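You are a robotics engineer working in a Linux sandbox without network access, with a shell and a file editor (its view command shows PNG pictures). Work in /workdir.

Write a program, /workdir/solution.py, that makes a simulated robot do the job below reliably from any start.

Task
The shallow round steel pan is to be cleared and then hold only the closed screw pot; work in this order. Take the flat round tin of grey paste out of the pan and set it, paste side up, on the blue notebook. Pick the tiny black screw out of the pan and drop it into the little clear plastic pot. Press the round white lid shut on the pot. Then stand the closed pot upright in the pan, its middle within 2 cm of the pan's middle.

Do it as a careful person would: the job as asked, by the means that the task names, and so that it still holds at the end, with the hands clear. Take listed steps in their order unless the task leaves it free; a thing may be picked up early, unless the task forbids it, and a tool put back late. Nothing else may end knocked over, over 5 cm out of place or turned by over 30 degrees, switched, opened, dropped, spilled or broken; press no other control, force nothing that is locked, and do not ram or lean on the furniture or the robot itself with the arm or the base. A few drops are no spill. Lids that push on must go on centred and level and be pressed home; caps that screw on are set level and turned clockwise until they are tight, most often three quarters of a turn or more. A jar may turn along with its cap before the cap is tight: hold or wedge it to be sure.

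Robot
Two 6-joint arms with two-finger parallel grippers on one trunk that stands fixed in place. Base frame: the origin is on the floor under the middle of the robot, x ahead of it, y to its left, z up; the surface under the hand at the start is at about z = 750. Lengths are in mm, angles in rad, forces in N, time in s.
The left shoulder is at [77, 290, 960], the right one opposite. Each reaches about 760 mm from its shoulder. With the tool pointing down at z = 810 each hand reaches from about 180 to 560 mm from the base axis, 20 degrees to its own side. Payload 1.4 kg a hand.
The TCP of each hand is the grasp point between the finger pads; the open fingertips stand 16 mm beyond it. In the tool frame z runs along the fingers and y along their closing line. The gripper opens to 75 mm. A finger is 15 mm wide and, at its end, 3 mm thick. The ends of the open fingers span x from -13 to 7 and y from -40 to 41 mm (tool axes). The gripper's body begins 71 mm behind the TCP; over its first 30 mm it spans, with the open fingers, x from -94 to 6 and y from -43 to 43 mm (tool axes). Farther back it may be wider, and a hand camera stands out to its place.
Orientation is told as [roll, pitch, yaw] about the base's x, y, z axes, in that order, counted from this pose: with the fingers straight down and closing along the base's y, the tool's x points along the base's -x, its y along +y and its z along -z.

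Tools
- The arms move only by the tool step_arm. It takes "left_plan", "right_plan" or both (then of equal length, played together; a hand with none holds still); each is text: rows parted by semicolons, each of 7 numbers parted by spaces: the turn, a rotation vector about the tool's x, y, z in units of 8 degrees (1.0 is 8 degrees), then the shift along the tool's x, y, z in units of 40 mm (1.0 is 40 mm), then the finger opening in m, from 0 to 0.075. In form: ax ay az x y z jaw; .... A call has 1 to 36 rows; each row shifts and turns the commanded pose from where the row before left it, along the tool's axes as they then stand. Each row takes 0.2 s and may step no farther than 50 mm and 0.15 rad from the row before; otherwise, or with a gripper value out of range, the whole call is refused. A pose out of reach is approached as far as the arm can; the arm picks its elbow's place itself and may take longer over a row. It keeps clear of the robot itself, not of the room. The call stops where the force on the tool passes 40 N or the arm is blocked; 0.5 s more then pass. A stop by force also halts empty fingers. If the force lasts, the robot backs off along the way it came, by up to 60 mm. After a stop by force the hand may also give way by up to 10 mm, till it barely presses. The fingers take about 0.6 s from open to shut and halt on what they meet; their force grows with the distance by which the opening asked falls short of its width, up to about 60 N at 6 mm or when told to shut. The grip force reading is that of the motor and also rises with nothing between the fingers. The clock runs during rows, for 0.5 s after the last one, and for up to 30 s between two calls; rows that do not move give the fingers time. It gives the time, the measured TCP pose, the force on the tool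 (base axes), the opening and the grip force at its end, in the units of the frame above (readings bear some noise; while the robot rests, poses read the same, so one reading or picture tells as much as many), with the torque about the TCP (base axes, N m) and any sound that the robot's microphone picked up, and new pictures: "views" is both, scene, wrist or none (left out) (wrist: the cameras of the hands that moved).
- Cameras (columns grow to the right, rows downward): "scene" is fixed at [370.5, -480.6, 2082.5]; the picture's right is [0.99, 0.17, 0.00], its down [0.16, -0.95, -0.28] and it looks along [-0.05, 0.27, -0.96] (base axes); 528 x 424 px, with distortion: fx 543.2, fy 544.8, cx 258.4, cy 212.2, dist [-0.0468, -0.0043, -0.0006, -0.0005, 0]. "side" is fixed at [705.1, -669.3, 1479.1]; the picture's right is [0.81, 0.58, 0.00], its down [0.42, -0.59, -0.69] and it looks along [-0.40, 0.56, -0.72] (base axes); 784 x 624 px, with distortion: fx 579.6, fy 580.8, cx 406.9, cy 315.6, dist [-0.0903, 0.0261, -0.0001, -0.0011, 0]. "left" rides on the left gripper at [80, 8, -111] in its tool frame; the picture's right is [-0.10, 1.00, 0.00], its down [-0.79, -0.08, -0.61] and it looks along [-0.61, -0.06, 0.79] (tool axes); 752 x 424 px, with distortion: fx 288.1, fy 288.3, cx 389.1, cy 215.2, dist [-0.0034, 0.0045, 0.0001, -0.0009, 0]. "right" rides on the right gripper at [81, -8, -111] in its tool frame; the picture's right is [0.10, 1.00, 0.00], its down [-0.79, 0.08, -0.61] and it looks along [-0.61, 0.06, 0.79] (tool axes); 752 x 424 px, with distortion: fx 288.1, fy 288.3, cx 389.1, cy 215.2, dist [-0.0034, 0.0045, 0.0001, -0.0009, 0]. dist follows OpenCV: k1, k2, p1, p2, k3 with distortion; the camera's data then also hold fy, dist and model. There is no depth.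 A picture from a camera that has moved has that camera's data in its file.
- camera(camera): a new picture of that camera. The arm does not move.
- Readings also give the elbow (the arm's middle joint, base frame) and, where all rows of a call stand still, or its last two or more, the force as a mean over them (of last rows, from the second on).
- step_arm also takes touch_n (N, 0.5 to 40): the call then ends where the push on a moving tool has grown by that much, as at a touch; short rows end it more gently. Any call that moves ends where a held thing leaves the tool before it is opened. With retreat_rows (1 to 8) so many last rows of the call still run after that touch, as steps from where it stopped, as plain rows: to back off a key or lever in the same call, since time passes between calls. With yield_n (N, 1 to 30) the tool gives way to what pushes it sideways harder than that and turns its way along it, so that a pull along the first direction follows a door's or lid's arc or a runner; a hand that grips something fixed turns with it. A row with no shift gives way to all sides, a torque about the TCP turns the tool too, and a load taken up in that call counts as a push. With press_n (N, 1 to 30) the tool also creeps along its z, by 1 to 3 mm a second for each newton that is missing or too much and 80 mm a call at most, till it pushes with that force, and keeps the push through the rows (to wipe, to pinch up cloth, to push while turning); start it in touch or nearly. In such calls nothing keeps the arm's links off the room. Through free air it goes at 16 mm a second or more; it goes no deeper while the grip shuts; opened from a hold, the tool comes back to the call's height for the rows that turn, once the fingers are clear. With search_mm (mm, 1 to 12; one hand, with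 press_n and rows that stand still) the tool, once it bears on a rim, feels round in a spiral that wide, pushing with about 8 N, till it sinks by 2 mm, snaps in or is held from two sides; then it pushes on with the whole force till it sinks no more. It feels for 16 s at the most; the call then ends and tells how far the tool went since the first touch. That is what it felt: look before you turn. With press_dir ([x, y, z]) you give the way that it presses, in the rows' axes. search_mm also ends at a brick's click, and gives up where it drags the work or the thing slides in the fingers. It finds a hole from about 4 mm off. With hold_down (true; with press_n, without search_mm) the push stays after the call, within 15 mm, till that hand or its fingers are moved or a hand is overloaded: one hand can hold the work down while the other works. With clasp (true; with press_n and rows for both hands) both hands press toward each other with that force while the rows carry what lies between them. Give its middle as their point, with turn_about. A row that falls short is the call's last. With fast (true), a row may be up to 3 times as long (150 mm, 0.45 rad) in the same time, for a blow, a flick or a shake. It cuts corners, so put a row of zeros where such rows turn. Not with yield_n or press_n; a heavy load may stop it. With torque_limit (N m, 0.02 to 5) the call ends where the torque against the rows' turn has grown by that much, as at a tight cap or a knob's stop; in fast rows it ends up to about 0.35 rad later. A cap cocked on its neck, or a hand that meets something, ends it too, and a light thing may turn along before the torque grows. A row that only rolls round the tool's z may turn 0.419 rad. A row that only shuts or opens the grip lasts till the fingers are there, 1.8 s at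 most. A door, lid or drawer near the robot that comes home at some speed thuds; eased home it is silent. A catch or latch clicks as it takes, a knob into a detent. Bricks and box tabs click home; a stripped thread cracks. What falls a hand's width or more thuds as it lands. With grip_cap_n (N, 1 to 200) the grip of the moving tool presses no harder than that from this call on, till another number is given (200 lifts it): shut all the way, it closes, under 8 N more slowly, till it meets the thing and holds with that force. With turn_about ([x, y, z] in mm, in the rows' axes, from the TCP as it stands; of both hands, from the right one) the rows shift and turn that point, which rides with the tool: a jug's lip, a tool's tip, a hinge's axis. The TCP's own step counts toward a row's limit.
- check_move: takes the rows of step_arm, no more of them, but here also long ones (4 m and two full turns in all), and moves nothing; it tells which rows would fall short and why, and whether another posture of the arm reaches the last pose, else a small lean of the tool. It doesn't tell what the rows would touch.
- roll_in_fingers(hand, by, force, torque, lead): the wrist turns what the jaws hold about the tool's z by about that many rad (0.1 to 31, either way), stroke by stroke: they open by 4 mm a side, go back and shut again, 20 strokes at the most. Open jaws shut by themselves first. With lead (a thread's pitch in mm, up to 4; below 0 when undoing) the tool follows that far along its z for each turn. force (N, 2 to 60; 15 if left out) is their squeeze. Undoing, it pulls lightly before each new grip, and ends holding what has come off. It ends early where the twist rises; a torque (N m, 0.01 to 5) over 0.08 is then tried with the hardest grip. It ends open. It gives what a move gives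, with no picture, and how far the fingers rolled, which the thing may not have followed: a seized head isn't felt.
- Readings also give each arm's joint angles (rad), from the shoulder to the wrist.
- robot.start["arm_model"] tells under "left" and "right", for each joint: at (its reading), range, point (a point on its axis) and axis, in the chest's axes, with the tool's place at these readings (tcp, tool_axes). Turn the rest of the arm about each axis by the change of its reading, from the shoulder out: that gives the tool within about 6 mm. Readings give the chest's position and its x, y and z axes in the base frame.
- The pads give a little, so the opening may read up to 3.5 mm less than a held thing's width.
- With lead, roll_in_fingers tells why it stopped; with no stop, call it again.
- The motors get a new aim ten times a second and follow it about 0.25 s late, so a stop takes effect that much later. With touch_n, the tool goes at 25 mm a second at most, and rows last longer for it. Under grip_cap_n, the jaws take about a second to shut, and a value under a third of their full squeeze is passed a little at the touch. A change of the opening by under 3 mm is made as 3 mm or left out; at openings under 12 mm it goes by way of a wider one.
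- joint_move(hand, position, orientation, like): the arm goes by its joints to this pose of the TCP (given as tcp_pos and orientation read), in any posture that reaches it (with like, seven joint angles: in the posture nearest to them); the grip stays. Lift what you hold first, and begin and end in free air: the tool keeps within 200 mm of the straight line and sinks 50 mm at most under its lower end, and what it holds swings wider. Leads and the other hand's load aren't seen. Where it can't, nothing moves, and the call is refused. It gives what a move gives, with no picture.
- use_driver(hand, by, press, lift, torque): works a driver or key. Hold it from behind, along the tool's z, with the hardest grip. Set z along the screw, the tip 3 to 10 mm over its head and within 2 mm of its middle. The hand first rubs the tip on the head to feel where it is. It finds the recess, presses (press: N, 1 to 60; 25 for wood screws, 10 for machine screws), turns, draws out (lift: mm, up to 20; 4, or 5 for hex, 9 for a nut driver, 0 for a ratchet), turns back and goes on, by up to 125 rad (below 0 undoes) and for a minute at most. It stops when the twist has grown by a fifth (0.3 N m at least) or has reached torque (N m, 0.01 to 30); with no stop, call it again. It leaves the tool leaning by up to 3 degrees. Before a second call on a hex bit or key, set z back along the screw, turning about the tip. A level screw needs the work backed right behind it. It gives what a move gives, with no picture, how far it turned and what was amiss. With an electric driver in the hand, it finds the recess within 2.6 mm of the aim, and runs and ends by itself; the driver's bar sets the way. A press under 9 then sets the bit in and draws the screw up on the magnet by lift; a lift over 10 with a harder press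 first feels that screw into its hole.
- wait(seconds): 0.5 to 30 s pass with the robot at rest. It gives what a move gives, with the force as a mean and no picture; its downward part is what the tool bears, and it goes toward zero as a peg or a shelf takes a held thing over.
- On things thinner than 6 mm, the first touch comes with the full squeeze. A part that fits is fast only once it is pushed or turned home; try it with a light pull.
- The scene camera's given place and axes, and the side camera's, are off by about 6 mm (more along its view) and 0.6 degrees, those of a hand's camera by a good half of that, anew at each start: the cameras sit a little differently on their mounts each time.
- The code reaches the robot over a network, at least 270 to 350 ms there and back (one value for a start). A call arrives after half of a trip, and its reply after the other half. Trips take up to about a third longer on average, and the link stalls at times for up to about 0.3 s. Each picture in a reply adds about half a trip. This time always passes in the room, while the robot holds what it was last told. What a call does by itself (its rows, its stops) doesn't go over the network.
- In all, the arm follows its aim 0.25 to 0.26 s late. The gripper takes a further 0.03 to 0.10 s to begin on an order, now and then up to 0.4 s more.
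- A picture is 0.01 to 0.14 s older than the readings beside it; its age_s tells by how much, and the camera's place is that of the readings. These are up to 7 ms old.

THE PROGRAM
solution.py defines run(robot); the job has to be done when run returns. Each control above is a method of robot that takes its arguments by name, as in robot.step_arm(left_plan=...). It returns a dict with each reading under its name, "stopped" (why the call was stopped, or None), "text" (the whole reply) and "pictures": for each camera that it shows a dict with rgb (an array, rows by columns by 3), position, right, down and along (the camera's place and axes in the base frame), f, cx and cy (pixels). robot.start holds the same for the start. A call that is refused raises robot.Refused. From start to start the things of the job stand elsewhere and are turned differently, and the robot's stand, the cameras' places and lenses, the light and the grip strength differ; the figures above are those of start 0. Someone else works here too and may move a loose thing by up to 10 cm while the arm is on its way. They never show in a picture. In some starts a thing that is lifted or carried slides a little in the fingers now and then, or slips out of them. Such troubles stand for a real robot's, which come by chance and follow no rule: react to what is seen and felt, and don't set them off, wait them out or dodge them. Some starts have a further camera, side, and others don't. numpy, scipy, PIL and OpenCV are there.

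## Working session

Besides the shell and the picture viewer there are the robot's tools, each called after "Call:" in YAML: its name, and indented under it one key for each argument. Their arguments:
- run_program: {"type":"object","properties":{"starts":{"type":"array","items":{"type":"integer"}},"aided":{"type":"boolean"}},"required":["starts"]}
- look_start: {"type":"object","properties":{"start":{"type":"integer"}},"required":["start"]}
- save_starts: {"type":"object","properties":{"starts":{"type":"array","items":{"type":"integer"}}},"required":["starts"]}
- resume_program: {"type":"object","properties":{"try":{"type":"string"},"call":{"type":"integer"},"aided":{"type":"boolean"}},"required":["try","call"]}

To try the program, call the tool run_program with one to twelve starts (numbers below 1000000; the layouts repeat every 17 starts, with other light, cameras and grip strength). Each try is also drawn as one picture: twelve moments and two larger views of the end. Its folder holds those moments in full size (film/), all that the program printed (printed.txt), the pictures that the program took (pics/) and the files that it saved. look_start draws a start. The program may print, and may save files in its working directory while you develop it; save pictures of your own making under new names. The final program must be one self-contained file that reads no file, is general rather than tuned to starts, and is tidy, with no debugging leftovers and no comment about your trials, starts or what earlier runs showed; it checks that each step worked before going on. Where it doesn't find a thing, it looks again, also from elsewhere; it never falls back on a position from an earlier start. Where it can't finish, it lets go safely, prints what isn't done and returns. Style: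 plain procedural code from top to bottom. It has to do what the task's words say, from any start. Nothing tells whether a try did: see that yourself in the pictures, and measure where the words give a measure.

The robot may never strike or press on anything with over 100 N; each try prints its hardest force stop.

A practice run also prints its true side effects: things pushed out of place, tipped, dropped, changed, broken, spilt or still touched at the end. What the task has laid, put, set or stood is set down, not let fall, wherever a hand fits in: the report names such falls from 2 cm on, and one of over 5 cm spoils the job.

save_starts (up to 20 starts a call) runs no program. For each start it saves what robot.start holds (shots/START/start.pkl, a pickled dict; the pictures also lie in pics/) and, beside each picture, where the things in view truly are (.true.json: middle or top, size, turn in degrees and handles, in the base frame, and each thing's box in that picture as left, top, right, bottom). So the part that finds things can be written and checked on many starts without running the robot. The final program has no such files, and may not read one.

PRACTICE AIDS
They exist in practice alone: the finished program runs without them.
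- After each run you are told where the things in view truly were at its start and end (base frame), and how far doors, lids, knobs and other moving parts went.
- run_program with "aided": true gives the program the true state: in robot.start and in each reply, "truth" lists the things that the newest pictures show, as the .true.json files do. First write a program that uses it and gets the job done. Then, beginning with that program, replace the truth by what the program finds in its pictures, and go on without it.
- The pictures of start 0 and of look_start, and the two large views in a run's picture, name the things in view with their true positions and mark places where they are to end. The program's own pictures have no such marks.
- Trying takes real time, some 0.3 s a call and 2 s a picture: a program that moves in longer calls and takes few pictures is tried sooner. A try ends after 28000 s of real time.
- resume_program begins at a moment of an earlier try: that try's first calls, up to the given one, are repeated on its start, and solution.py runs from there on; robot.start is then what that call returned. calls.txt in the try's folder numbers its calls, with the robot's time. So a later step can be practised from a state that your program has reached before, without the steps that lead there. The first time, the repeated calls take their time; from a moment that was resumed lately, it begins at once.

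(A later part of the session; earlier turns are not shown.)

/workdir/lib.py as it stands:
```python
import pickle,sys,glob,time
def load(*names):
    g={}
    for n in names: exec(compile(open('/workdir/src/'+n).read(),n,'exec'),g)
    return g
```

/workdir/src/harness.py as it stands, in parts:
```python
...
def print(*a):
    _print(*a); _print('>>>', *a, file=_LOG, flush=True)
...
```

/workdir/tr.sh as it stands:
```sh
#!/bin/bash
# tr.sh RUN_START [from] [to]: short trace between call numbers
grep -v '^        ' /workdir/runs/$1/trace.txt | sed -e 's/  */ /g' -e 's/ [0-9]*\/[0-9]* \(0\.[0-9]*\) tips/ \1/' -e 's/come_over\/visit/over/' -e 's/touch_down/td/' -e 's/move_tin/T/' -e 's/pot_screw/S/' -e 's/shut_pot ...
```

Call:
run_program:
  starts: [105,110,111,112,113,114,115,116,117,118,101,103]
  aided: true

```text
start 105: the program ran to its end; ended at 351 s after 132 calls; force stops 0; side effects: none; picture: runs/016_start105/film.png
truly, at the start (base frame, mm): thermal paste tin middle [400.0, 3.0, 766.0], turned 90.0 degrees; notebook middle [337.0, -263.0, 756.0], turned -104.0 degrees; screw pot middle [484.0, 252.0, 761.0], turned 25.0 degrees; parts dish top [400.0, 20.0, 760.0], turned 90.0 degrees; screw pot lid middle [320.0, 140.0, 754.0], turned 90.0 degrees; steel parts dish middle [400.0, 20.0, 766.0], turned 90.0 degrees; cleaning cloth middle [565.0, -342.0, 751.0], its own corners [[645.0, -381.0, 751.0], [644.0, -381.0, 752.0], [485.0, -377.0, 752.0], [486.0, -378.0, 751.0]], 54% lying open; laptop charging plug middle [635.0, 239.0, 755.0], turned -180.0 degrees; paste spreader middle [560.0, -82.0, 754.0], turned 94.0 degrees
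truly, at the end (base frame, mm): thermal paste tin middle [336.0, -265.0, 769.0], turned 22.0 degrees; notebook middle [337.0, -263.0, 756.0], turned -104.0 degrees; screw pot middle [400.0, 20.0, 771.0], turned -4.0 degrees; parts dish top [400.0, 20.0, 761.0], turned 90.0 degrees; cleaning cloth middle [565.0, -342.0, 751.0], its own corners [[645.0, -381.0, 751.0], [644.0, -381.0, 752.0], [485.0, -377.0, 752.0], [486.0, -378.0, 751.0]], 54% lying open; drive tester middle [575.0, 625.0, 768.0], turned 90.0 degrees; erase button middle [614.0, 562.0, 785.0], slid to -0.0 (shut 0.0, open 2.0); charger lead middle [620.0, 449.0, 753.0]
truly, parts that move: test button slides from 0 (shut) to 2 (open) mm: -0 at the start, -0 to -0 on the way, -0 at the end; erase button slides from 0 (shut) to 2 (open) mm: -0 at the start, -0 to -0 on the way, -0 at the end
   [call 112 t=298.1] heard: snap
The job is done.
cpu 29

start 110: the program ran to its end; ended at 770 s after 295 calls; force stops 0; side effects: parts dish was pushed out of place; picture: runs/016_start110/film.png
truly, at the start (base frame, mm): thermal paste tin middle [500.0, 3.0, 766.0], turned 90.0 degrees; notebook middle [430.0, -187.0, 756.0], turned 70.0 degrees; screw pot middle [480.0, 240.0, 761.0], turned -52.0 degrees; parts dish top [500.0, 20.0, 760.0], turned 90.0 degrees; screw pot lid middle [420.0, 140.0, 754.0], turned 90.0 degrees; steel parts dish middle [500.0, 20.0, 766.0], turned 90.0 degrees; paste spreader middle [660.0, -82.0, 754.0], turned 94.0 degrees
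truly, at the end (base frame, mm): thermal paste tin middle [434.0, -185.0, 769.0], turned 72.0 degrees; notebook middle [430.0, -187.0, 756.0], turned 70.0 degrees; screw pot middle [416.0, 248.0, 761.0], turned -52.0 degrees; parts dish top [321.0, 129.0, 761.0], turned 94.0 degrees; screw pot lid middle [416.0, 248.0, 770.0], turned 103.0 degrees; steel parts dish middle [321.0, 129.0, 766.0], turned 94.0 degrees
truly, parts that move: test button slides from 0 (shut) to 2 (open) mm: -0 at the start, -0 to -0 on the way, -0 at the end; erase button slides from 0 (shut) to 2 (open) mm: -0 at the start, -0 to -0 on the way, -0 at the end
While pressing the lid shut: 32 is not a number from 1 to 30.
   [call 148 t=386.3] the left tool went since the first touch: [1.2, -0.7, -3.7] | heard: snap | row 10 (left hand): it sank and bears again, or is held from two sides
   [call 155 t=404.8] left hand out of reach, approached as far as the arm can: row 13 (row 13: the arm would meet the robot's body; short by 5.0 mm and 0.0 rad)
While standing the pot in the pan: the left arm stopped: out of reach.
While standing the pot in the pan: the pan is not to be seen.
   [call 218 t=573.2] left hand out of reach, approached as far as the arm can: row 21 (row 21: the arm can't take that pose from this posture; short by 4.0 mm and 0.0 rad)
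While standing the pot in the pan: the left arm stopped: out of reach.
   [call 251 t=657.9] left hand out of reach, approached as far as the arm can: row 8 (row 8: the arm can't take that pose from this posture; short by 8.0 mm and 0.035 rad)
While standing the pot in the pan: the left arm stopped: out of reach.
   [call 280 t=731.9] left hand out of reach, approached as far as the arm can: row 1 (row 1: the arm can't take that pose from this posture; short by 8.0 mm and 0.017 rad)
While standing the pot in the pan: the left arm stopped: out of reach.
Not done: standing the pot in the pan.
cpu 58

start 111: the program ran to its end; ended at 281 s after 110 calls; force stops 0; side effects: none; picture: runs/016_start111/film.png
truly, at the start (base frame, mm): thermal paste tin middle [450.0, 3.0, 766.0], turned 90.0 degrees; notebook middle [393.0, -265.0, 756.0], turned -48.0 degrees; screw pot middle [438.0, 131.0, 761.0], turned -119.0 degrees; parts dish top [450.0, 20.0, 760.0], turned 90.0 degrees; screw pot lid middle [370.0, 140.0, 754.0], turned 90.0 degrees; steel parts dish middle [450.0, 20.0, 766.0], turned 90.0 degrees; laptop charging plug middle [685.0, 239.0, 755.0], turned -180.0 degrees; paste spreader middle [610.0, -83.0, 754.0], turned 94.0 degrees
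truly, at the end (base frame, mm): thermal paste tin middle [396.0, -266.0, 769.0], turned 56.0 degrees; notebook middle [393.0, -265.0, 756.0], turned -48.0 degrees; screw pot middle [450.0, 21.0, 771.0], turned -126.0 degrees; parts dish top [450.0, 20.0, 761.0], turned 90.0 degrees; cleaning cloth middle [615.0, -342.0, 751.0], its own corners [[695.0, -381.0, 751.0], [693.0, -381.0, 752.0], [535.0, -377.0, 752.0], [536.0, -378.0, 751.0]], 54% lying open; test button middle [640.0, 562.0, 785.0], slid to -0.0 (shut 0.0, open 2.0); drive tester middle [625.0, 625.0, 768.0], turned 90.0 degrees
truly, parts that move: test button slides from 0 (shut) to 2 (open) mm: -0 at the start, -0 to -0 on the way, -0 at the end
   [call 92 t=235.8] the left tool went since the first touch: [1.2, -0.7, -0.3] | heard: snap | row 10 (left hand): it sank and bears again, or is held from two sides
The job is done.
cpu 25

start 112: the program ran to its end; ended at 305 s after 111 calls; force stops 0; side effects: none; picture: runs/016_start112/film.png
truly, at the start (base frame, mm): thermal paste tin middle [400.0, -47.0, 766.0], turned 90.0 degrees; notebook middle [350.0, -280.0, 756.0], turned 70.0 degrees; screw pot middle [323.0, 194.0, 761.0], turned 95.0 degrees; parts dish top [400.0, -30.0, 760.0], turned 90.0 degrees; screw pot lid middle [320.0, 90.0, 754.0], turned 90.0 degrees; steel parts dish middle [400.0, -30.0, 766.0], turned 90.0 degrees; paste spreader middle [560.0, -132.0, 754.0], turned 94.0 degrees; cleaning cloth middle [565.0, -392.0, 751.0], its own corners [[645.0, -431.0, 751.0], [644.0, -431.0, 752.0], [485.0, -427.0, 752.0], [486.0, -428.0, 751.0]], 54% lying open
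truly, at the end (base frame, mm): thermal paste tin middle [353.0, -276.0, 769.0], turned 28.0 degrees; notebook middle [350.0, -280.0, 756.0], turned 70.0 degrees; screw pot middle [401.0, -32.0, 771.0], turned 73.0 degrees; parts dish top [400.0, -30.0, 761.0], turned 90.0 degrees; cleaning cloth middle [565.0, -392.0, 751.0], its own corners [[645.0, -431.0, 751.0], [644.0, -431.0, 752.0], [485.0, -427.0, 752.0], [486.0, -428.0, 751.0]], 54% lying open; test button middle [590.0, 512.0, 785.0], slid to -0.0 (shut 0.0, open 2.0); drive tester middle [575.0, 575.0, 768.0], turned 90.0 degrees; erase button middle [614.0, 512.0, 785.0], slid to -0.0 (shut 0.0, open 2.0); charger lead middle [620.0, 399.0, 753.0]; screw pot lid middle [401.0, -32.0, 781.0], turned 85.0 degrees
truly, parts that move: test button slides from 0 (shut) to 2 (open) mm: -0 at the start, -0 to -0 on the way, -0 at the end; erase button slides from 0 (shut) to 2 (open) mm: -0 at the start, -0 to -0 on the way, -0 at the end
   [call 92 t=254.6] heard: snap
The job is done.
cpu 24

start 113: the program ran to its end; ended at 292 s after 109 calls; force stops 0; side effects: none; picture: runs/016_start113/film.png
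truly, at the start (base frame, mm): thermal paste tin middle [450.0, 3.0, 766.0], turned 90.0 degrees; notebook middle [330.0, -229.0, 756.0], turned 6.0 degrees; screw pot middle [437.0, 193.0, 761.0], turned -119.0 degrees; parts dish top [450.0, 20.0, 760.0], turned 90.0 degrees; screw pot lid middle [370.0, 140.0, 754.0], turned 90.0 degrees; steel parts dish middle [450.0, 20.0, 766.0], turned 90.0 degrees; paste spreader middle [610.0, -83.0, 754.0], turned 94.0 degrees; laptop charging plug middle [685.0, 239.0, 755.0], turned -180.0 degrees; cleaning cloth middle [615.0, -342.0, 751.0], its own corners [[695.0, -381.0, 751.0], [693.0, -381.0, 752.0], [535.0, -377.0, 752.0], [536.0, -378.0, 751.0]], 54% lying open
truly, at the end (base frame, mm): thermal paste tin middle [332.0, -228.0, 769.0], turned 38.0 degrees; notebook middle [330.0, -229.0, 756.0], turned 6.0 degrees; screw pot middle [449.0, 20.0, 771.0], turned -140.0 degrees; parts dish top [450.0, 20.0, 761.0], turned 90.0 degrees; cleaning cloth middle [615.0, -342.0, 751.0], its own corners [[695.0, -381.0, 751.0], [693.0, -381.0, 752.0], [535.0, -377.0, 752.0], [536.0, -378.0, 751.0]], 54% lying open; test button middle [640.0, 562.0, 785.0], slid to -0.0 (shut 0.0, open 2.0); drive tester middle [625.0, 625.0, 768.0], turned 90.0 degrees; charger lead middle [671.0, 448.0, 753.0]; erase button middle [664.0, 562.0, 785.0], slid to -0.0 (shut 0.0, open 2.0)
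truly, parts that move: test button slides from 0 (shut) to 2 (open) mm: -0 at the start, -0 to -0 on the way, -0 at the end; erase button slides from 0 (shut) to 2 (open) mm: -0 at the start, -0 to -0 on the way, -0 at the end
   [call 89 t=239.0] heard: snap
The job is done.
cpu 24

start 114: the program ran to its end; ended at 297 s after 109 calls; force stops 0; side effects: none; picture: runs/016_start114/film.png
truly, at the start (base frame, mm): thermal paste tin middle [450.0, 53.0, 766.0], turned 90.0 degrees; notebook middle [367.0, -164.0, 756.0], turned 50.0 degrees; screw pot middle [471.0, 331.0, 761.0], turned -144.0 degrees; parts dish top [450.0, 70.0, 760.0], turned 90.0 degrees; screw pot lid middle [370.0, 190.0, 754.0], turned 90.0 degrees; steel parts dish middle [450.0, 70.0, 766.0], turned 90.0 degrees; cleaning cloth middle [615.0, -292.0, 751.0], its own corners [[695.0, -331.0, 751.0], [694.0, -331.0, 752.0], [535.0, -327.0, 752.0], [536.0, -328.0, 751.0]], 54% lying open; laptop charging plug middle [685.0, 289.0, 755.0], turned -180.0 degrees; paste spreader middle [610.0, -32.0, 754.0], turned 94.0 degrees
truly, at the end (base frame, mm): thermal paste tin middle [367.0, -164.0, 769.0], turned 41.0 degrees; notebook middle [367.0, -164.0, 756.0], turned 50.0 degrees; screw pot middle [448.0, 72.0, 771.0], turned -180.0 degrees; parts dish top [450.0, 70.0, 761.0], turned 90.0 degrees; cleaning cloth middle [615.0, -292.0, 751.0], its own corners [[695.0, -331.0, 751.0], [694.0, -331.0, 752.0], [535.0, -327.0, 752.0], [536.0, -328.0, 751.0]], 54% lying open
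truly, parts that move: test button slides from 0 (shut) to 2 (open) mm: -0 at the start, -0 to -0 on the way, -0 at the end; erase button slides from 0 (shut) to 2 (open) mm: -0 at the start, -0 to -0 on the way, -0 at the end
   [call 86 t=230.7] heard: snap
The job is done.
cpu 23

start 115: the program ran to its end; ended at 293 s after 110 calls; force stops 0; side effects: none; picture: runs/016_start115/film.png
truly, at the start (base frame, mm): thermal paste tin middle [400.0, 53.0, 766.0], turned 90.0 degrees; notebook middle [340.0, -134.0, 756.0], turned -101.0 degrees; screw pot middle [468.0, 189.0, 761.0], turned -120.0 degrees; parts dish top [400.0, 70.0, 760.0], turned 90.0 degrees; screw pot lid middle [320.0, 190.0, 754.0], turned 90.0 degrees; steel parts dish middle [400.0, 70.0, 766.0], turned 90.0 degrees; cleaning cloth middle [565.0, -292.0, 751.0], its own corners [[645.0, -331.0, 751.0], [644.0, -331.0, 752.0], [485.0, -327.0, 752.0], [486.0, -328.0, 751.0]], 54% lying open; laptop charging plug middle [635.0, 289.0, 755.0], turned -180.0 degrees; paste spreader middle [560.0, -32.0, 754.0], turned 94.0 degrees
truly, at the end (base frame, mm): thermal paste tin middle [288.0, -140.0, 769.0], turned 78.0 degrees; notebook middle [340.0, -134.0, 756.0], turned -101.0 degrees; screw pot middle [400.0, 69.0, 771.0], turned -136.0 degrees; parts dish top [400.0, 70.0, 761.0], turned 90.0 degrees; screw pot lid middle [400.0, 69.0, 781.0], turned 77.0 degrees; cleaning cloth middle [565.0, -292.0, 751.0], its own corners [[645.0, -331.0, 751.0], [644.0, -331.0, 752.0], [485.0, -327.0, 752.0], [486.0, -328.0, 751.0]], 54% lying open; steel parts dish middle [400.0, 70.0, 766.0], turned 90.0 degrees; charger lead middle [620.0, 499.0, 753.0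]; laptop charging plug middle [635.0, 289.0, 755.0], turned -180.0 degrees
truly, parts that move: test button slides from 0 (shut) to 2 (open) mm: -0 at the start, -0 to -0 on the way, -0 at the end; erase button slides from 0 (shut) to 2 (open) mm: -0 at the start, -0 to -0 on the way, -0 at the end
   [call 92 t=243.3] heard: snap
The job is done.
cpu 24

start 116: the program ran to its end; ended at 339 s after 134 calls; force stops 0; side effects: none; picture: runs/016_start116/film.png
truly, at the start (base frame, mm): thermal paste tin middle [450.0, 3.0, 766.0], turned 90.0 degrees; notebook middle [370.0, -266.0, 756.0], turned -59.0 degrees; screw pot middle [497.0, 162.0, 761.0], turned 106.0 degrees; parts dish top [450.0, 20.0, 760.0], turned 90.0 degrees; screw pot lid middle [370.0, 140.0, 754.0], turned 90.0 degrees; steel parts dish middle [450.0, 20.0, 766.0], turned 90.0 degrees; paste spreader middle [610.0, -83.0, 754.0], turned 94.0 degrees; cleaning cloth middle [615.0, -342.0, 751.0], its own corners [[695.0, -381.0, 751.0], [693.0, -381.0, 752.0], [535.0, -377.0, 752.0], [536.0, -378.0, 751.0]], 54% lying open; laptop charging plug middle [685.0, 239.0, 755.0], turned -180.0 degrees
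truly, at the end (base frame, mm): thermal paste tin middle [369.0, -270.0, 769.0], turned 58.0 degrees; notebook middle [370.0, -266.0, 756.0], turned -59.0 degrees; screw pot middle [449.0, 21.0, 771.0], turned 87.0 degrees; parts dish top [450.0, 20.0, 761.0], turned 90.0 degrees; test button middle [640.0, 562.0, 785.0], slid to -0.0 (shut 0.0, open 2.0); cleaning cloth middle [615.0, -342.0, 751.0], its own corners [[695.0, -381.0, 751.0], [693.0, -381.0, 752.0], [535.0, -377.0, 752.0], [536.0, -378.0, 751.0]], 54% lying open; drive tester middle [625.0, 625.0, 768.0], turned 90.0 degrees; erase button middle [664.0, 562.0, 785.0], slid to -0.0 (shut 0.0, open 2.0); charger lead middle [671.0, 448.0, 753.0]
truly, parts that move: test button slides from 0 (shut) to 2 (open) mm: -0 at the start, -0 to -0 on the way, -0 at the end; erase button slides from 0 (shut) to 2 (open) mm: -0 at the start, -0 to -0 on the way, -0 at the end
   [call 114 t=286.4] heard: snap
The job is done.
cpu 30

start 117: the program ran to its end; ended at 350 s after 133 calls; force stops 0; side effects: none; picture: runs/016_start117/film.png
truly, at the start (base frame, mm): thermal paste tin middle [400.0, 3.0, 766.0], turned 90.0 degrees; notebook middle [400.0, -195.0, 757.0], turned 104.0 degrees; screw pot middle [464.0, 245.0, 761.0], turned 114.0 degrees; parts dish top [400.0, 20.0, 760.0], turned 90.0 degrees; screw pot lid middle [320.0, 140.0, 754.0], turned 90.0 degrees; steel parts dish middle [400.0, 20.0, 766.0], turned 90.0 degrees; cleaning cloth middle [565.0, -342.0, 751.0], its own corners [[645.0, -381.0, 751.0], [644.0, -381.0, 752.0], [485.0, -377.0, 752.0], [486.0, -378.0, 751.0]], 54% lying open; laptop charging plug middle [635.0, 239.0, 755.0], turned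 -180.0 degrees; paste spreader middle [560.0, -82.0, 754.0], turned 94.0 degrees
truly, at the end (base frame, mm): thermal paste tin middle [398.0, -194.0, 769.0], turned 36.0 degrees; notebook middle [400.0, -195.0, 757.0], turned 104.0 degrees; screw pot middle [402.0, 19.0, 771.0], turned 81.0 degrees; parts dish top [400.0, 20.0, 761.0], turned 90.0 degrees; cleaning cloth middle [565.0, -342.0, 751.0], its own corners [[645.0, -381.0, 751.0], [644.0, -381.0, 752.0], [485.0, -377.0, 752.0], [486.0, -378.0, 751.0]], 54% lying open; test button middle [590.0, 562.0, 785.0], slid to -0.0 (shut 0.0, open 2.0); drive tester middle [575.0, 625.0, 768.0], turned 90.0 degrees; erase button middle [614.0, 562.0, 785.0], slid to -0.0 (shut 0.0, open 2.0); charger lead middle [620.0, 449.0, 753.0]
truly, parts that move: test button slides from 0 (shut) to 2 (open) mm: -0 at the start, -0 to -0 on the way, -0 at the end; erase button slides from 0 (shut) to 2 (open) mm: -0 at the start, -0 to -0 on the way, -0 at the end
   [call 115 t=299.7] heard: snap
The job is done.
cpu 30

start 118: the program ran to its end; ended at 346 s after 133 calls; force stops 0; side effects: none; picture: runs/016_start118/film.png
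truly, at the start (base frame, mm): thermal paste tin middle [500.0, 3.0, 766.0], turned 90.0 degrees; notebook middle [364.0, -145.0, 756.0], turned -82.0 degrees; screw pot middle [527.0, 300.0, 761.0], turned 109.0 degrees; parts dish top [500.0, 20.0, 760.0], turned 90.0 degrees; screw pot lid middle [420.0, 140.0, 754.0], turned 90.0 degrees; steel parts dish middle [500.0, 20.0, 766.0], turned 90.0 degrees; laptop charging plug middle [735.0, 239.0, 755.0], turned -180.0 degrees; cleaning cloth middle [665.0, -342.0, 751.0], its own corners [[745.0, -381.0, 751.0], [744.0, -381.0, 752.0], [585.0, -377.0, 752.0], [586.0, -378.0, 751.0]], 54% lying open
truly, at the end (base frame, mm): thermal paste tin middle [363.0, -150.0, 769.0], turned 80.0 degrees; notebook middle [364.0, -145.0, 756.0], turned -82.0 degrees; screw pot middle [497.0, 21.0, 771.0], turned 75.0 degrees; parts dish top [500.0, 20.0, 761.0], turned 90.0 degrees
truly, parts that move: test button slides from 0 (shut) to 2 (open) mm: -0 at the start, -0 to -0 on the way, -0 at the end; erase button slides from 0 (shut) to 2 (open) mm: -0 at the start, -0 to -0 on the way, -0 at the end
   [call 114 t=293.1] heard: snap
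The job is done.
cpu 30

start 101: the program ran to its end; ended at 410 s after 161 calls; force stops 0; side effects: none; picture: runs/016_start101/film.png
truly, at the start (base frame, mm): thermal paste tin middle [500.0, 3.0, 766.0], turned 90.0 degrees; notebook middle [364.0, -145.0, 756.0], turned -82.0 degrees; screw pot middle [527.0, 300.0, 761.0], turned 109.0 degrees; parts dish top [500.0, 20.0, 760.0], turned 90.0 degrees; screw pot lid middle [420.0, 140.0, 754.0], turned 90.0 degrees; steel parts dish middle [500.0, 20.0, 766.0], turned 90.0 degrees; cleaning cloth middle [665.0, -342.0, 751.0], its own corners [[745.0, -381.0, 751.0], [743.0, -381.0, 752.0], [585.0, -377.0, 752.0], [586.0, -378.0, 751.0]], 54% lying open
truly, at the end (base frame, mm): thermal paste tin middle [365.0, -149.0, 769.0], turned 21.0 degrees; notebook middle [364.0, -145.0, 756.0], turned -82.0 degrees; screw pot middle [502.0, 19.0, 771.0], turned 76.0 degrees; parts dish top [500.0, 20.0, 761.0], turned 90.0 degrees; cleaning cloth middle [665.0, -342.0, 751.0], its own corners [[745.0, -381.0, 751.0], [743.0, -381.0, 752.0], [585.0, -377.0, 752.0], [586.0, -378.0, 751.0]], 54% lying open
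truly, parts that move: test button slides from 0 (shut) to 2 (open) mm: -0 at the start, -0 to -0 on the way, -0 at the end; erase button slides from 0 (shut) to 2 (open) mm: -0 at the start, -0 to -0 on the way, -0 at the end
While setting the tin on the notebook: the hand does not get down where it should.
   [call 132 t=339.2] heard: snap
The job is done.
cpu 33

start 103: the program ran to its end; ended at 289 s after 109 calls; force stops 0; side effects: none; picture: runs/016_start103/film.png
truly, at the start (base frame, mm): thermal paste tin middle [400.0, -47.0, 766.0], turned 90.0 degrees; notebook middle [306.0, -187.0, 756.0], turned 92.0 degrees; screw pot middle [381.0, 141.0, 761.0], turned -68.0 degrees; parts dish top [400.0, -30.0, 760.0], turned 90.0 degrees; screw pot lid middle [320.0, 90.0, 754.0], turned 90.0 degrees; steel parts dish middle [400.0, -30.0, 766.0], turned 90.0 degrees; paste spreader middle [560.0, -133.0, 754.0], turned 94.0 degrees; laptop charging plug middle [635.0, 189.0, 755.0], turned -180.0 degrees
truly, at the end (base frame, mm): thermal paste tin middle [304.0, -184.0, 769.0], turned 49.0 degrees; notebook middle [306.0, -187.0, 756.0], turned 92.0 degrees; screw pot middle [400.0, -30.0, 771.0], turned -87.0 degrees; parts dish top [400.0, -30.0, 761.0], turned 90.0 degrees; cleaning cloth middle [565.0, -392.0, 751.0], its own corners [[645.0, -431.0, 751.0], [643.0, -431.0, 752.0], [485.0, -427.0, 752.0], [486.0, -428.0, 751.0]], 54% lying open; test button middle [590.0, 512.0, 785.0], slid to -0.0 (shut 0.0, open 2.0); drive tester middle [575.0, 575.0, 768.0], turned 90.0 degrees; erase button middle [614.0, 512.0, 785.0], slid to -0.0 (shut 0.0, open 2.0); charger lead middle [621.0, 398.0, 753.0]
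truly, parts that move: test button slides from 0 (shut) to 2 (open) mm: -0 at the start, -0 to -0 on the way, -0 at the end; erase button slides from 0 (shut) to 2 (open) mm: -0 at the start, -0 to -0 on the way, -0 at the end
   [call 90 t=236.8] heard: snap
The job is done.
cpu 24
```

```bash
cd /workdir && ./tr.sh 016_start110 60 200
```

```text
 61 l S/close_on 0.90 [507.8 30.7 760. ] l15 g3.7 | screw[500, 39, 762]/1
 64 l S/over 0.84 [505.7 226.2 789.3] l3 g3.7 | screw[496, 236, 792]/11
 66 l S/settle 0.88 [485.7 230.1 775.1] l3 g3.7 | screw[475, 239, 778]/12
 71 l S/find_screw/lookouts/visit 0.90 [487.8 232.3 820.8] l3 g16.8 | screw[483, 238, 756]/180
 73 l S/find_screw/lookouts/visit 0.90 [516.5 227.2 819.9] l6 g16.8 |
 75 l L/take/over 0.81 [429.7 134.7 824.4] l18 g49.8 |
 77 l L/take/visit 0.80 [428. 132.8 777.6] l18 g49.8 |
 79 l L/take/settle 0.79 [427. 133.1 761.4] l17 g49.8 |
 81 l L/take/td 0.76 [427.5 132.6 749.9] l17 g49.8 |
 83 l L/take/close_on 0.76 [429.5 131.3 750. ] l17 g36.0 | lid[421, 139, 754]/0
 86 l L/over 0.85 [501.1 226.4 789.6] l17 g36.0 | lid[492, 236, 794]/0
 88 l L/seat_lid/settle 0.83 [488.5 229.7 779.5] l17 g36.0 | lid[479, 239, 784]/0
 90 l L/seat_lid/settle 0.83 [488.6 229.9 771.9] l17 g36.0 | lid[480, 239, 776]/1
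 92 l L/seat_lid/settle 0.84 [491.9 230.9 772.5] l17 g36.0 | lid[483, 240, 777]/1
 94 l L/seat_lid/settle 0.86 [490.9 231. 772.6] l17 g36.0 | lid[482, 240, 777]/1
 96 l L/seat_lid/settle 0.86 [490.6 230.7 772.7] l17 g36.0 | lid[481, 240, 777]/0
 98 l L/seat_lid 0.86 [492.6 230.4 770.2] l18 g36.0 | pot[480, 240, 761]/1 lid[483, 240, 775]/1
100 l L/seat_lid 0.87 [492.7 230.3 770.2] l18 g36.0 | lid[484, 240, 775]/0
 press 12 [492.4 229.6 761.4] [0.3, -0.3, 11.2]
102 l L/seat_lid 0.68 [494.8 230.1 766. ] l31 g36.0 | screw[481, 239, 755]/178 pot[478, 241, 760]/2 lid[486, 240, 772]/18
 slide 1.8 s0.40
 press 12 [496.5 229.9 765. ] [0.1, -0.7, 14.3]
 press 18 [505.4 228.8 760.4] [-0.7, 1.4, 15.8]
 press 25 [507.3 228.3 751. ] [-4.7, 1.3, 24.6]
 press 32 [507.3 228.3 751. ] [-4.7, 1.3, 24.6]
>>> While pressing the lid shut: 32 is not a number from 1 to 30.
110 l free_hand/visit 0.82 [430.5 135.2 794.9] l17 g36.2 | screw[422, 248, 756]/180 pot[414, 251, 761]/0 lid[423, 142, 804]/44
 slide -1.6 s0.43
112 l free_hand/set_down/settle 0.79 [429.3 131. 758.3] l16 g36.2 | lid[422, 138, 767]/46
114 l free_hand/set_down/td 0.79 [431.5 130. 757.1] l16 g36.2 | lid[424, 137, 765]/45
116 l free_hand/set_down/td 0.80 [431.6 129.9 757.1] l16 g36.2 |
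122 l L/take/over 0.84 [428.8 132.3 818.1] l15 g49.1 | lid[427, 134, 754]/0
124 l L/take/visit 0.83 [433.6 128.5 776.9] l15 g49.1 |
126 l L/take/settle 0.82 [435.9 126.5 762.7] l15 g49.1 |
128 l L/take/settle 0.83 [434.2 127.3 762.2] l14 g49.1 |
130 l L/take/td 0.81 [434.1 127.3 749.9] l14 g49.1 |
132 l L/take/close_on 0.82 [436.7 126.8 749.9] l14 g36.0 | lid[429, 134, 754]/0
135 l L/over 0.88 [499.9 223.6 788.2] l14 g36.0 | lid[491, 233, 793]/0
137 l L/over 0.80 [438.9 239.9 793.4] l14 g36.0 | lid[429, 248, 798]/0
139 l L/seat_lid/settle 0.79 [422.8 242.1 782.1] l14 g36.0 | lid[413, 251, 786]/0
141 l L/seat_lid/settle 0.77 [422.6 242.4 772.4] l13 g36.0 | lid[413, 251, 776]/1
143 l L/seat_lid/settle 0.77 [425.1 241.8 772.5] l14 g36.0 | lid[415, 250, 777]/0
145 l L/seat_lid 0.77 [425.1 241.9 770.4] l14 g36.0 | pot[414, 251, 761]/1 lid[415, 250, 774]/0
147 l L/seat_lid 0.78 [425.6 241.7 770.3] l14 g36.0 | pot[414, 250, 761]/2 lid[416, 250, 774]/0
>>> [call 148 t=386.3] the left tool went since the first touch: [1.2, -0.7, -3.7] | heard: snap | row 10 (left hand): it sank and bears again, or is held from two sides
 press 12 [430.2 241. 764.4] [0.8, 0.4, 0.3]
149 l L/seat_lid 0.66 [429.6 240.4 765.8] l22 g36.0 | pot[420, 249, 761]/1 lid[420, 249, 771]/1
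 slide -1.8 s0.77
151 l L 0.78 [426.5 241.2 803.3] l22 g36.0 | pot[416, 250, 799]/1 lid[416, 250, 809]/1
154 l P/over 0.89 [528.4 11.5 815.5] l15 g36.0 | pot[522, 19, 811]/8 lid[523, 18, 821]/8
>>> [call 155 t=404.8] left hand out of reach, approached as far as the arm can: row 13 (row 13: the arm would meet the robot's body; short by 5.0 mm and 0.0 rad)
>>> While standing the pot in the pan: the left arm stopped: out of reach.
159 l free_hand/visit 0.79 [420.3 234.8 812.1] l15 g36.0 | pot[409, 243, 808]/8 lid[410, 243, 818]/8 pan[321, 129, 766]/0
161 l free_hand/set_down/settle 0.76 [426. 241. 775.] l13 g36.0 | pot[415, 250, 770]/9 lid[416, 249, 780]/9
163 l free_hand/set_down/td 0.75 [427.4 240.9 767.2] l13 g36.0 | pot[417, 250, 762]/9 lid[418, 249, 772]/9
165 l free_hand/set_down/td 0.76 [428.9 240.7 767.1] l14 g36.0 | pot[418, 250, 762]/9 lid[419, 249, 772]/9
171 l P/take/over 0.81 [422.2 242.7 820.1] l15 g49.1 | pot[417, 250, 761]/0 lid[417, 250, 770]/0
173 l P/take/visit 0.79 [424.4 241.8 793.1] l15 g49.1 |
175 l P/take/settle 0.78 [427.3 241.3 779.6] l15 g49.1 |
177 l P/take/td 0.75 [425.4 241.7 759.4] l13 g49.1 |
179 l P/take/close_on 0.76 [425.4 241.7 759.3] l13 g36.2 |
183 l P/over 0.79 [526.1 12.7 799.7] l13 g36.2 | pot[524, 18, 804]/0 lid[523, 18, 814]/0
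186 l P/come_over/lookouts/visit 0.82 [509.9 9.1 819.1] l17 g36.2 | pot[505, 15, 822]/4 lid[505, 15, 832]/4
189 l P/come_over/lookouts/visit 0.84 [489.1 117.8 799.6] l14 g36.2 | pot[483, 125, 802]/0 lid[483, 125, 812]/0
192 l P/come_over/lookouts/visit 0.81 [406.1 -12.9 802.3] l13 g36.2 | pot[400, -9, 804]/0 lid[400, -8, 814]/0
195 l P/come_over/lookouts/visit 0.82 [395.6 82.5 803.4] l13 g36.2 | pot[389, 88, 805]/0 lid[389, 88, 815]/0
>>> While standing the pot in the pan: the pan is not to be seen.
198 l free_hand/visit 0.83 [426.3 237.5 800.7] l13 g36.2 | pot[418, 246, 803]/0 lid[418, 246, 812]/0
200 l free_hand/set_down/settle 0.80 [423.2 240.3 769.2] l13 g36.2 | pot[415, 249, 771]/0 lid[415, 249, 780]/0
```

```bash
cd /workdir && ./tr.sh 016_start115 0 36; ./tr.sh 016_start101 20 80
```

```text
 5 l T/sweep 0.72 [444.8 187.4 903.7] l9 g75.0 | tin[400, 53, 766]/0 book[340, -134, 756]/0 screw[400, 88, 762]/0 pot[468, 189, 761]/0 pan[400, 70, 766]/0 lid[320, 190, 7
 7 l T/sweep 0.83 [325.3 158.3 883.9] l12 g75.0 |
 9 l T/take/over 0.78 [415.5 73.9 813.2] l11 g55.0 |
 11 l T/take/visit 0.85 [422.4 74.8 790. ] l12 g55.0 |
 13 l T/take/settle 0.90 [423.9 73.8 779.3] l11 g55.0 |
 15 l T/take/td 0.90 [423. 74.5 760.9] l10 g55.0 |
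 17 l T/take/close_on 0.93 [424.3 74. 760. ] l11 g41.2 | tin[401, 54, 766]/0
 20 l T/over 0.66 [ 362.8 -114.3 787.7] l10 g41.2 | tin[340, -135, 795]/1
 22 l T/over 0.81 [ 315.8 -128.9 785.3] l10 g41.2 | tin[293, -150, 792]/1
 24 l T/set_down/settle 0.86 [ 310.2 -118.3 772.3] l10 g41.2 | tin[288, -139, 779]/1
 26 l T/set_down/td 0.87 [ 310.9 -119.8 762.6] l10 g41.2 | tin[288, -140, 770]/1
 31 l T/visit 0.88 [ 311. -120. 819.1] l10 g54.0 | tin[288, -140, 769]/0
 33 l S/find_screw/lookouts/visit 0.75 [438.8 74. 830.9] l4 g21.1 |
 35 l S/find_screw/lookouts/visit 0.77 [449.5 74.4 820. ] l3 g21.1 |
 20 r T/over 0.67 [ 367.5 -155.7 792.5] l18 g41.0 | tin[379, -144, 794]/1
 slide -2.6 s0.54
 22 r T/set_down/settle 0.72 [ 349.5 -162.6 771.6] l18 g41.0 | tin[362, -151, 773]/2
 24 r T/set_down/td 0.76 [ 350.9 -161.1 768.2] l18 g41.0 | tin[362, -150, 770]/2
 26 r T/set_down/td 0.78 [ 355.6 -158.6 766.7] l19 g41.0 | tin[367, -147, 769]/0
 28 r T/set_down/td 0.79 [ 356.6 -157.9 766.9] l19 g41.0 | tin[368, -147, 769]/0
 31 r T/set_down/td 0.79 [ 357.4 -158. 766.6] l18 g41.0 | tin[369, -146, 769]/0
 34 r T/set_down/td 0.80 [ 352.7 -159.5 766.5] l18 g41.0 | tin[364, -148, 769]/0
>>> While setting the tin on the notebook: the hand does not get down where it should.
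 37 r free_hand/visit 0.78 [481.5 -8.5 782.1] l17 g41.0 | tin[494, 3, 786]/1
 39 r free_hand/set_down/settle 0.84 [488.7 -7. 768.1] l18 g41.0 | tin[501, 5, 772]/0
 41 r free_hand/set_down/td 0.86 [490.3 -6.3 763.1] l19 g41.0 | tin[502, 5, 767]/0
 43 r free_hand/set_down/td 0.89 [490.5 -6.2 763. ] l19 g41.0 |
 49 r T/take/over 0.88 [486.9 -10.7 818.1] l18 g53.8 | tin[502, 5, 766]/0
 51 r T/take/visit 0.91 [490.2 -7. 794.4] l18 g53.8 |
 53 r T/take/settle 0.91 [489.5 -6.1 778. ] l18 g53.8 |
 55 r T/take/td 0.91 [490.8 -5.3 763.2] l18 g53.8 |
 57 r T/take/close_on 0.90 [490.7 -6.1 760.5] l17 g41.0 | tin[503, 4, 767]/0
 60 r T/over 0.75 [ 368.6 -156.1 793.9] l18 g41.0 | tin[379, -145, 799]/1
 slide -2.6 s0.54
 62 r T/set_down/settle 0.80 [ 351.5 -163. 772. ] l18 g41.0 | tin[362, -152, 777]/1
 64 r T/set_down/td 0.80 [ 352.9 -160.7 763.8] l18 g41.0 | tin[363, -150, 769]/0
 66 r T/set_down/td 0.81 [ 354.5 -159.8 763.8] l18 g41.0 | tin[365, -149, 769]/0
 71 r T/visit 0.74 [ 351. -161.3 819.5] l18 g53.8 |
 75 l S/sweep 0.70 [408.8 147.6 908.7] l8 g74.9 |
 77 l S/sweep 0.76 [330.5 149.9 885.5] l12 g74.9 |
 79 l S/find_screw/lookouts/visit 0.79 [482.2 12.1 810.4] l14 g22.2 |
```

View /workdir/runs/016_start110/film.png

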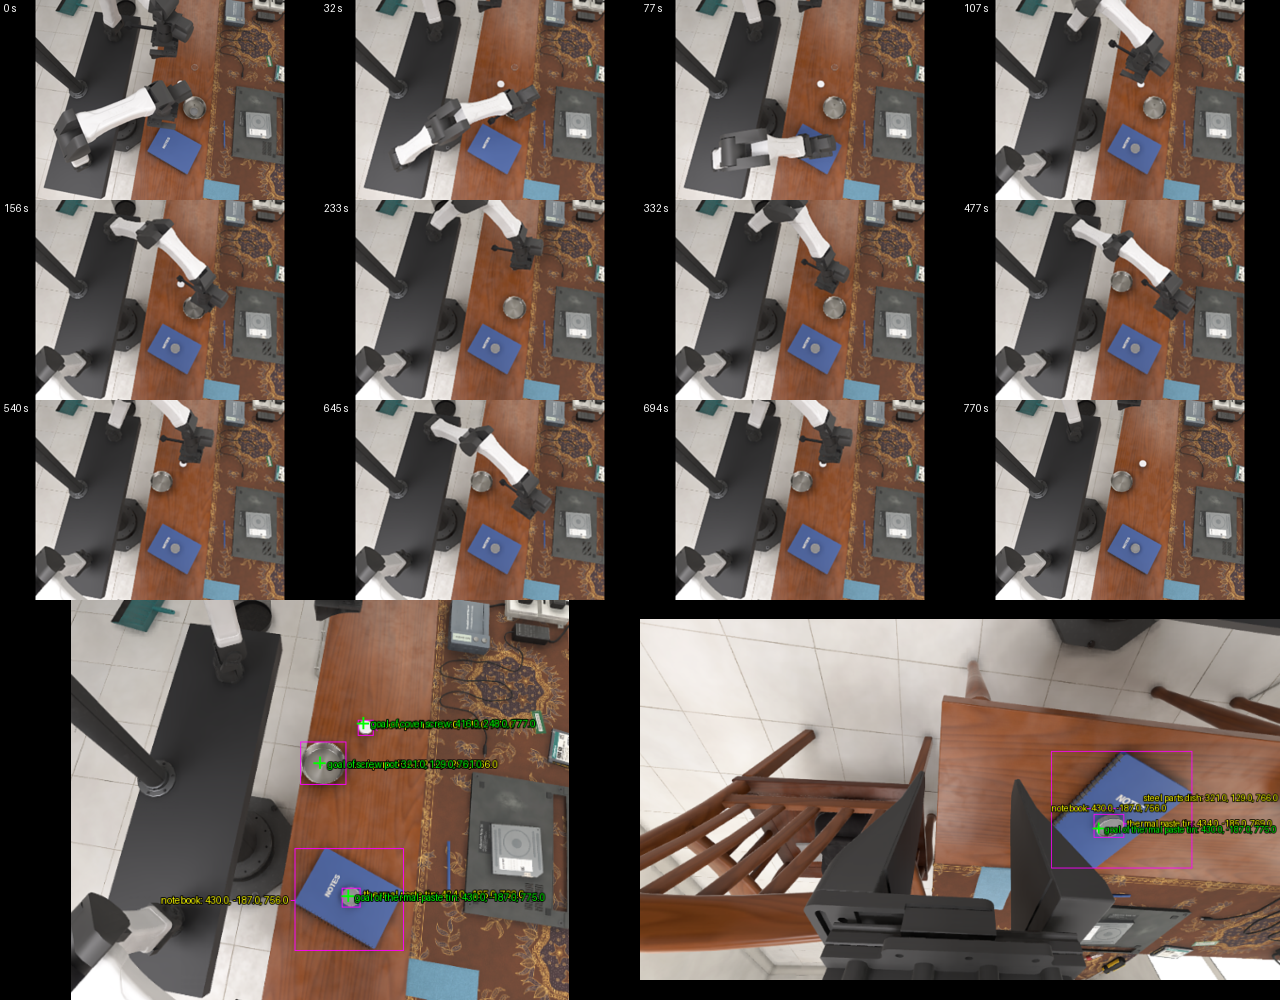

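```bash
cd /workdir && cat > an29.py <<'EOF'
import pickle,numpy as np,sys
from lib import load
G=load('a_core.py')
np.set_printoptions(precision=3,suppress=True,linewidth=200)
d='runs/'+sys.argv[1]
start,log,views=pickle.load(open(d+'/log.pkl','rb')); M=pickle.load(open(d+'/moves.pkl','rb'))
arms={h:G['new_arm'](start,h) for h in ('left','right')}
for m in M:
    if int(sys.argv[2])<=m['call']<=int(sys.argv[3]):
        a=arms[m['hand']]
        print(m['call'],m['tag'],m['kind'],len(m['aims']))
        print('   q0',m['q0'],G['forward'](a,m['q0'])[0].round(1)); print('   aim',m['aims'][-1],G['forward'](a,m['aims'][-1])[0].round(1)); print('   q ',m['q'],G['forward'](a,m['q'])[0].round(1))
EOF
python3 an29.py 016_start110 150 157; grep -A3 "^154" runs/016_start110/trace.txt | cut -c1-150; python3 an29.py 016_start110 97 105
```

```text
150 shut_pot/rise/move move 11
   q0 [ 0.15   0.459  2.124  0.205  1.587 -0.032] [415.9 250.6 780. ]
   aim [ 0.146  0.33   2.079  0.36   1.587 -0.037] [417.4 252.  828.1]
   q  [ 0.148  0.358  2.081  0.358  1.586 -0.03 ] [412.9 251.3 818.2]
153 stand_pot/come_over/visit/move_exactly move_exactly 39
   q0 [ 0.148  0.358  2.081  0.358  1.586 -0.03 ] [412.9 251.3 818.2]
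   aim [ 0.556  1.26   0.446  1.219  1.58  -0.033] [512.6  22.7 823.3]
   q  [ 0.553  1.325  0.269  1.317  1.58  -0.034] [516.3  22.2 834.3]
155 stand_pot/set_down/settle/inch inch 19
   q0 [ 0.553  1.325  0.269  1.317  1.58  -0.034] [516.3  22.2 834.3]
   aim [ 0.57  -1.391  5.912 -1.614  1.574 -0.029] [-323.2  547.3  657.9]
   q  [ 0.576  0.222  2.456  0.034  1.581 -0.015] [313.9 137.9 788.4]
156 free_hand/visit/rise/move move 11
   q0 [ 0.576  0.222  2.456  0.034  1.581 -0.015] [313.9 137.9 788.4]
   aim [ 0.572  0.08   2.406  0.207  1.581 -0.021] [315.9 138.5 830.1]
   q  [ 0.574  0.148  2.425  0.302  1.581 -0.013] [281.5 159.5 803.7]
157 free_hand/visit/rise/move move 8
   q0 [ 0.574  0.148  2.425  0.302  1.581 -0.013] [281.5 159.5 803.7]
   aim [ 0.57   0.061  2.393  0.401  1.582 -0.019] [283.4 159.9 829.4]
   q  [ 0.57   0.073  2.386  0.433  1.581 -0.016] [277.7 163.2 827.5]
154 l stand_pot/come_over/visit                  112/126 0.89 tips [528.4  11.5 815.5] lean 15 gap 36.0 | pot[522, 19, 811]/8 lid[523, 18, 821]/8
>>>    [call 155 t=404.8] left hand out of reach, approached as far as the arm can: row 13 (row 13: the arm would meet the robot's body; short by 5.0 
>>> While standing the pot in the pan: the left arm stopped: out of reach.
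159 l free_hand/visit                            250/260 0.79 tips [420.3 234.8 812.1] lean 15 gap 36.0 | pot[409, 243, 808]/8 lid[410, 243, 818]/8 pa
97 shut_pot/seat_lid/inch inch 8
   q0 [ 0.143  0.685  1.678  0.509  1.577 -0.04 ] [479.3 242.4 788.8]
   aim [ 0.142  0.702  1.692  0.485  1.578 -0.042] [477.  243.5 779.3]
   q  [ 0.144  0.693  1.679  0.495  1.579 -0.04 ] [481.  242.1 785.7]
99 shut_pot/seat_lid/inch inch 8
   q0 [ 0.144  0.693  1.679  0.495  1.579 -0.04 ] [481.  242.1 785.7]
   aim [ 0.143  0.707  1.693  0.49   1.58  -0.041] [474.8 243.7 777.2]
   q  [ 0.146  0.695  1.675  0.498  1.579 -0.04 ] [481.1 241.5 785.6]
101 shut_pot/seat_lid/press press 10
   q0 [ 0.146  0.695  1.675  0.498  1.579 -0.04 ] [481.1 241.5 785.6]
   aim [ 0.143  0.707  1.693  0.49   1.58  -0.041] [474.8 243.7 777.2]
   q  [ 0.147  0.57   1.997  0.08   1.576 -0.046] [477.3 241.3 776.9]
103 shut_pot/press press 10
   q0 [ 0.147  0.57   1.997  0.08   1.576 -0.046] [477.3 241.3 776.9]
   aim [ 0.146  0.561  2.01   0.071  1.575 -0.047] [475.7 241.9 777.8]
   q  [ 0.146  0.57   2.004  0.062  1.576 -0.04 ] [478.5 241.2 776.4]
104 shut_pot/press press 10
   q0 [ 0.146  0.57   2.004  0.062  1.576 -0.04 ] [478.5 241.2 776.4]
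   aim [ 0.145  0.561  2.018  0.053  1.576 -0.041] [476.9 241.8 777.3]
   q  [ 0.146  0.591  2.008  0.     1.577 -0.041] [486.9 240.1 771.7]
105 shut_pot/press press 10
   q0 [ 0.146  0.591  2.008  0.     1.577 -0.041] [486.9 240.1 771.7]
   aim [ 0.145  0.582  2.022 -0.009  1.576 -0.042] [485.3 240.7 772.7]
   q  [ 0.147  0.613  2.036 -0.075  1.577 -0.042] [488.5 239.7 762.2]
105 shut_pot/press press 10
   q0 [ 0.147  0.613  2.036 -0.075  1.577 -0.042] [488.5 239.7 762.2]
   aim [ 0.146  0.604  2.049 -0.084  1.576 -0.043] [486.8 240.3 763.3]
   q  [ 0.147  0.613  2.036 -0.075  1.577 -0.042] [488.5 239.7 762.2]
```

```bash
cd /workdir && for d in runs/016_start* runs/015_start*; do echo "$d $(grep -E 'seat_lid  |press|shut_pot  ' $d/trace.txt | grep -v '>>>' | head -8 | sed -E 's/.*(seat_lid|shut_pot) .* tips \[(.*)\] lean ([0-9]+).*/| \2 l\3/; s/ *press ([0-9]+) .*\] \[(.*)\]/P\1 F(\2)/' | tr -s ' ' | tr '\n' ' ')"; done | cut -c6-260
```

```text
016_start101 | 513.7 286.7 772. l14 | 513.2 286.4 768.6 l14 P12 F(-3.8, -0.1, 11.9) P18 F(-5.8, 1.2, 17.0) | 516.4 286.4 810.4 l14 
016_start103 | 379.1 140.6 768.5 l5 | 378.5 141.3 766.6 l5 P12 F(-2.4, 1.6, 12.0) P18 F(-3.4, 2.7, 18.3) | 378.2 141.4 813.4 l5 
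016_start105 | 474.4 233.3 770.2 l2 | 474.3 233.3 770.1 l2 P12 F(2.2, 0.6, 12.1) | 475.6 233.1 765.8 l4 P12 F(1.3, 0.0, 13.2) P18 F(-0.8, 1.0, 18.1) | 467.6 233.6 806. l2 
016_start110 | 492.6 230.4 770.2 l18 | 492.7 230.3 770.2 l18 P12 F(0.3, -0.3, 11.2) | 494.8 230.1 766. l31 P12 F(0.1, -0.7, 14.3) P18 F(-0.7, 1.4, 15.8) P25 F(-4.7, 1.3, 24.6) P32 F(-4.7, 1.3, 24.6) 
016_start111 | 427.5 133.6 769.9 l8 | 427.7 133.6 769.6 l8 P12 F(0.8, -0.9, 0.6) | 431.8 132.1 765.2 l14 | 429.9 133.1 804.2 l13 
016_start112 | 340.8 183.6 768.6 l4 | 340.5 183.7 768.5 l4 P12 F(4.8, -1.6, 10.8) | 342. 183.1 764.4 l7 P12 F(-0.3, 0.1, 14.3) P18 F(-1.1, 0.1, 20.9) | 329.7 187.3 809.5 l5 
016_start113 | 441. 203. 771.1 l5 P12 F(-0.9, -0.1, 12.6) P18 F(-3.0, 1.1, 17.9) P25 F(-5.8, 1.2, 24.1) | 443.6 202.2 811.6 l5 
016_start114 | 462.7 325.7 767.7 l6 P12 F(-2.2, -0.5, 11.5) P18 F(-5.0, -1.0, 17.4) | 463.6 326. 813. l6 
016_start115 | 491.3 210.3 771.2 l2 | 491.2 210.3 771.1 l2 P12 F(-4.6, 0.8, 10.4) | 493.9 209.8 766.5 l5 P12 F(-2.9, 0.6, 13.6) P18 F(-3.2, 1.1, 17.7) | 482.4 213.3 805.6 l2 
016_start116 | 488.7 173.7 767.9 l5 P12 F(1.3, -0.4, 11.5) P18 F(-2.6, 0.1, 17.9) P25 F(-5.2, 2.0, 24.3) | 493.4 172.1 816. l5 
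016_start117 | 470. 249.4 769.3 l3 | 470.9 249.2 767.9 l3 P12 F(-1.4, 0.2, 11.8) P18 F(-4.0, 0.7, 17.5) P25 F(-4.0, 0.9, 22.5) | 475.8 248.9 814.3 l3 
016_start118 | 521.5 296. 767.2 l14 P12 F(-3.1, 0.8, 11.4) P18 F(-6.4, -0.4, 18.0) P25 F(-6.5, 0.2, 22.6) | 527.7 296.7 807.7 l14 
015_start105 
015_start106 | 528.9 241.6 770.5 l9 | 528.7 241.6 770.2 l9 P12 F(4.1, 0.2, 11.7) | 532.1 240.5 765.3 l14 P12 F(3.9, 0.3, 13.7) | 509.3 242.9 807.3 l8 
015_start107 | 459.8 283.4 769.8 l7 | 459.8 283.4 769.7 l7 P12 F(1.2, 0.1, 1.2) | 462.1 284.8 764.7 l12 | 463.1 285.6 811.4 l13 
015_start108 | 482.2 183.6 768.4 l14 P12 F(-5.3, 0.1, 11.9) P18 F(-6.1, 0.7, 18.5) | 486.2 182.6 812. l14 
015_start109 | 437.7 244.8 769.6 l1 | 438.3 244.7 767.3 l1 P12 F(-3.8, 1.0, 12.4) P18 F(-5.3, 0.3, 18.0) | 440. 244.3 812.1 l2 
015_start20 | 504.6 255.2 770.2 l3 | 504.6 255.2 770.1 l3 P12 F(-0.1, 0.2, 11.3) | 508.5 255.1 766.5 l4 P12 F(0.8, -0.1, 13.5) P18 F(-2.2, 0.7, 19.6) | 504.4 256.5 802.8 l2 
```

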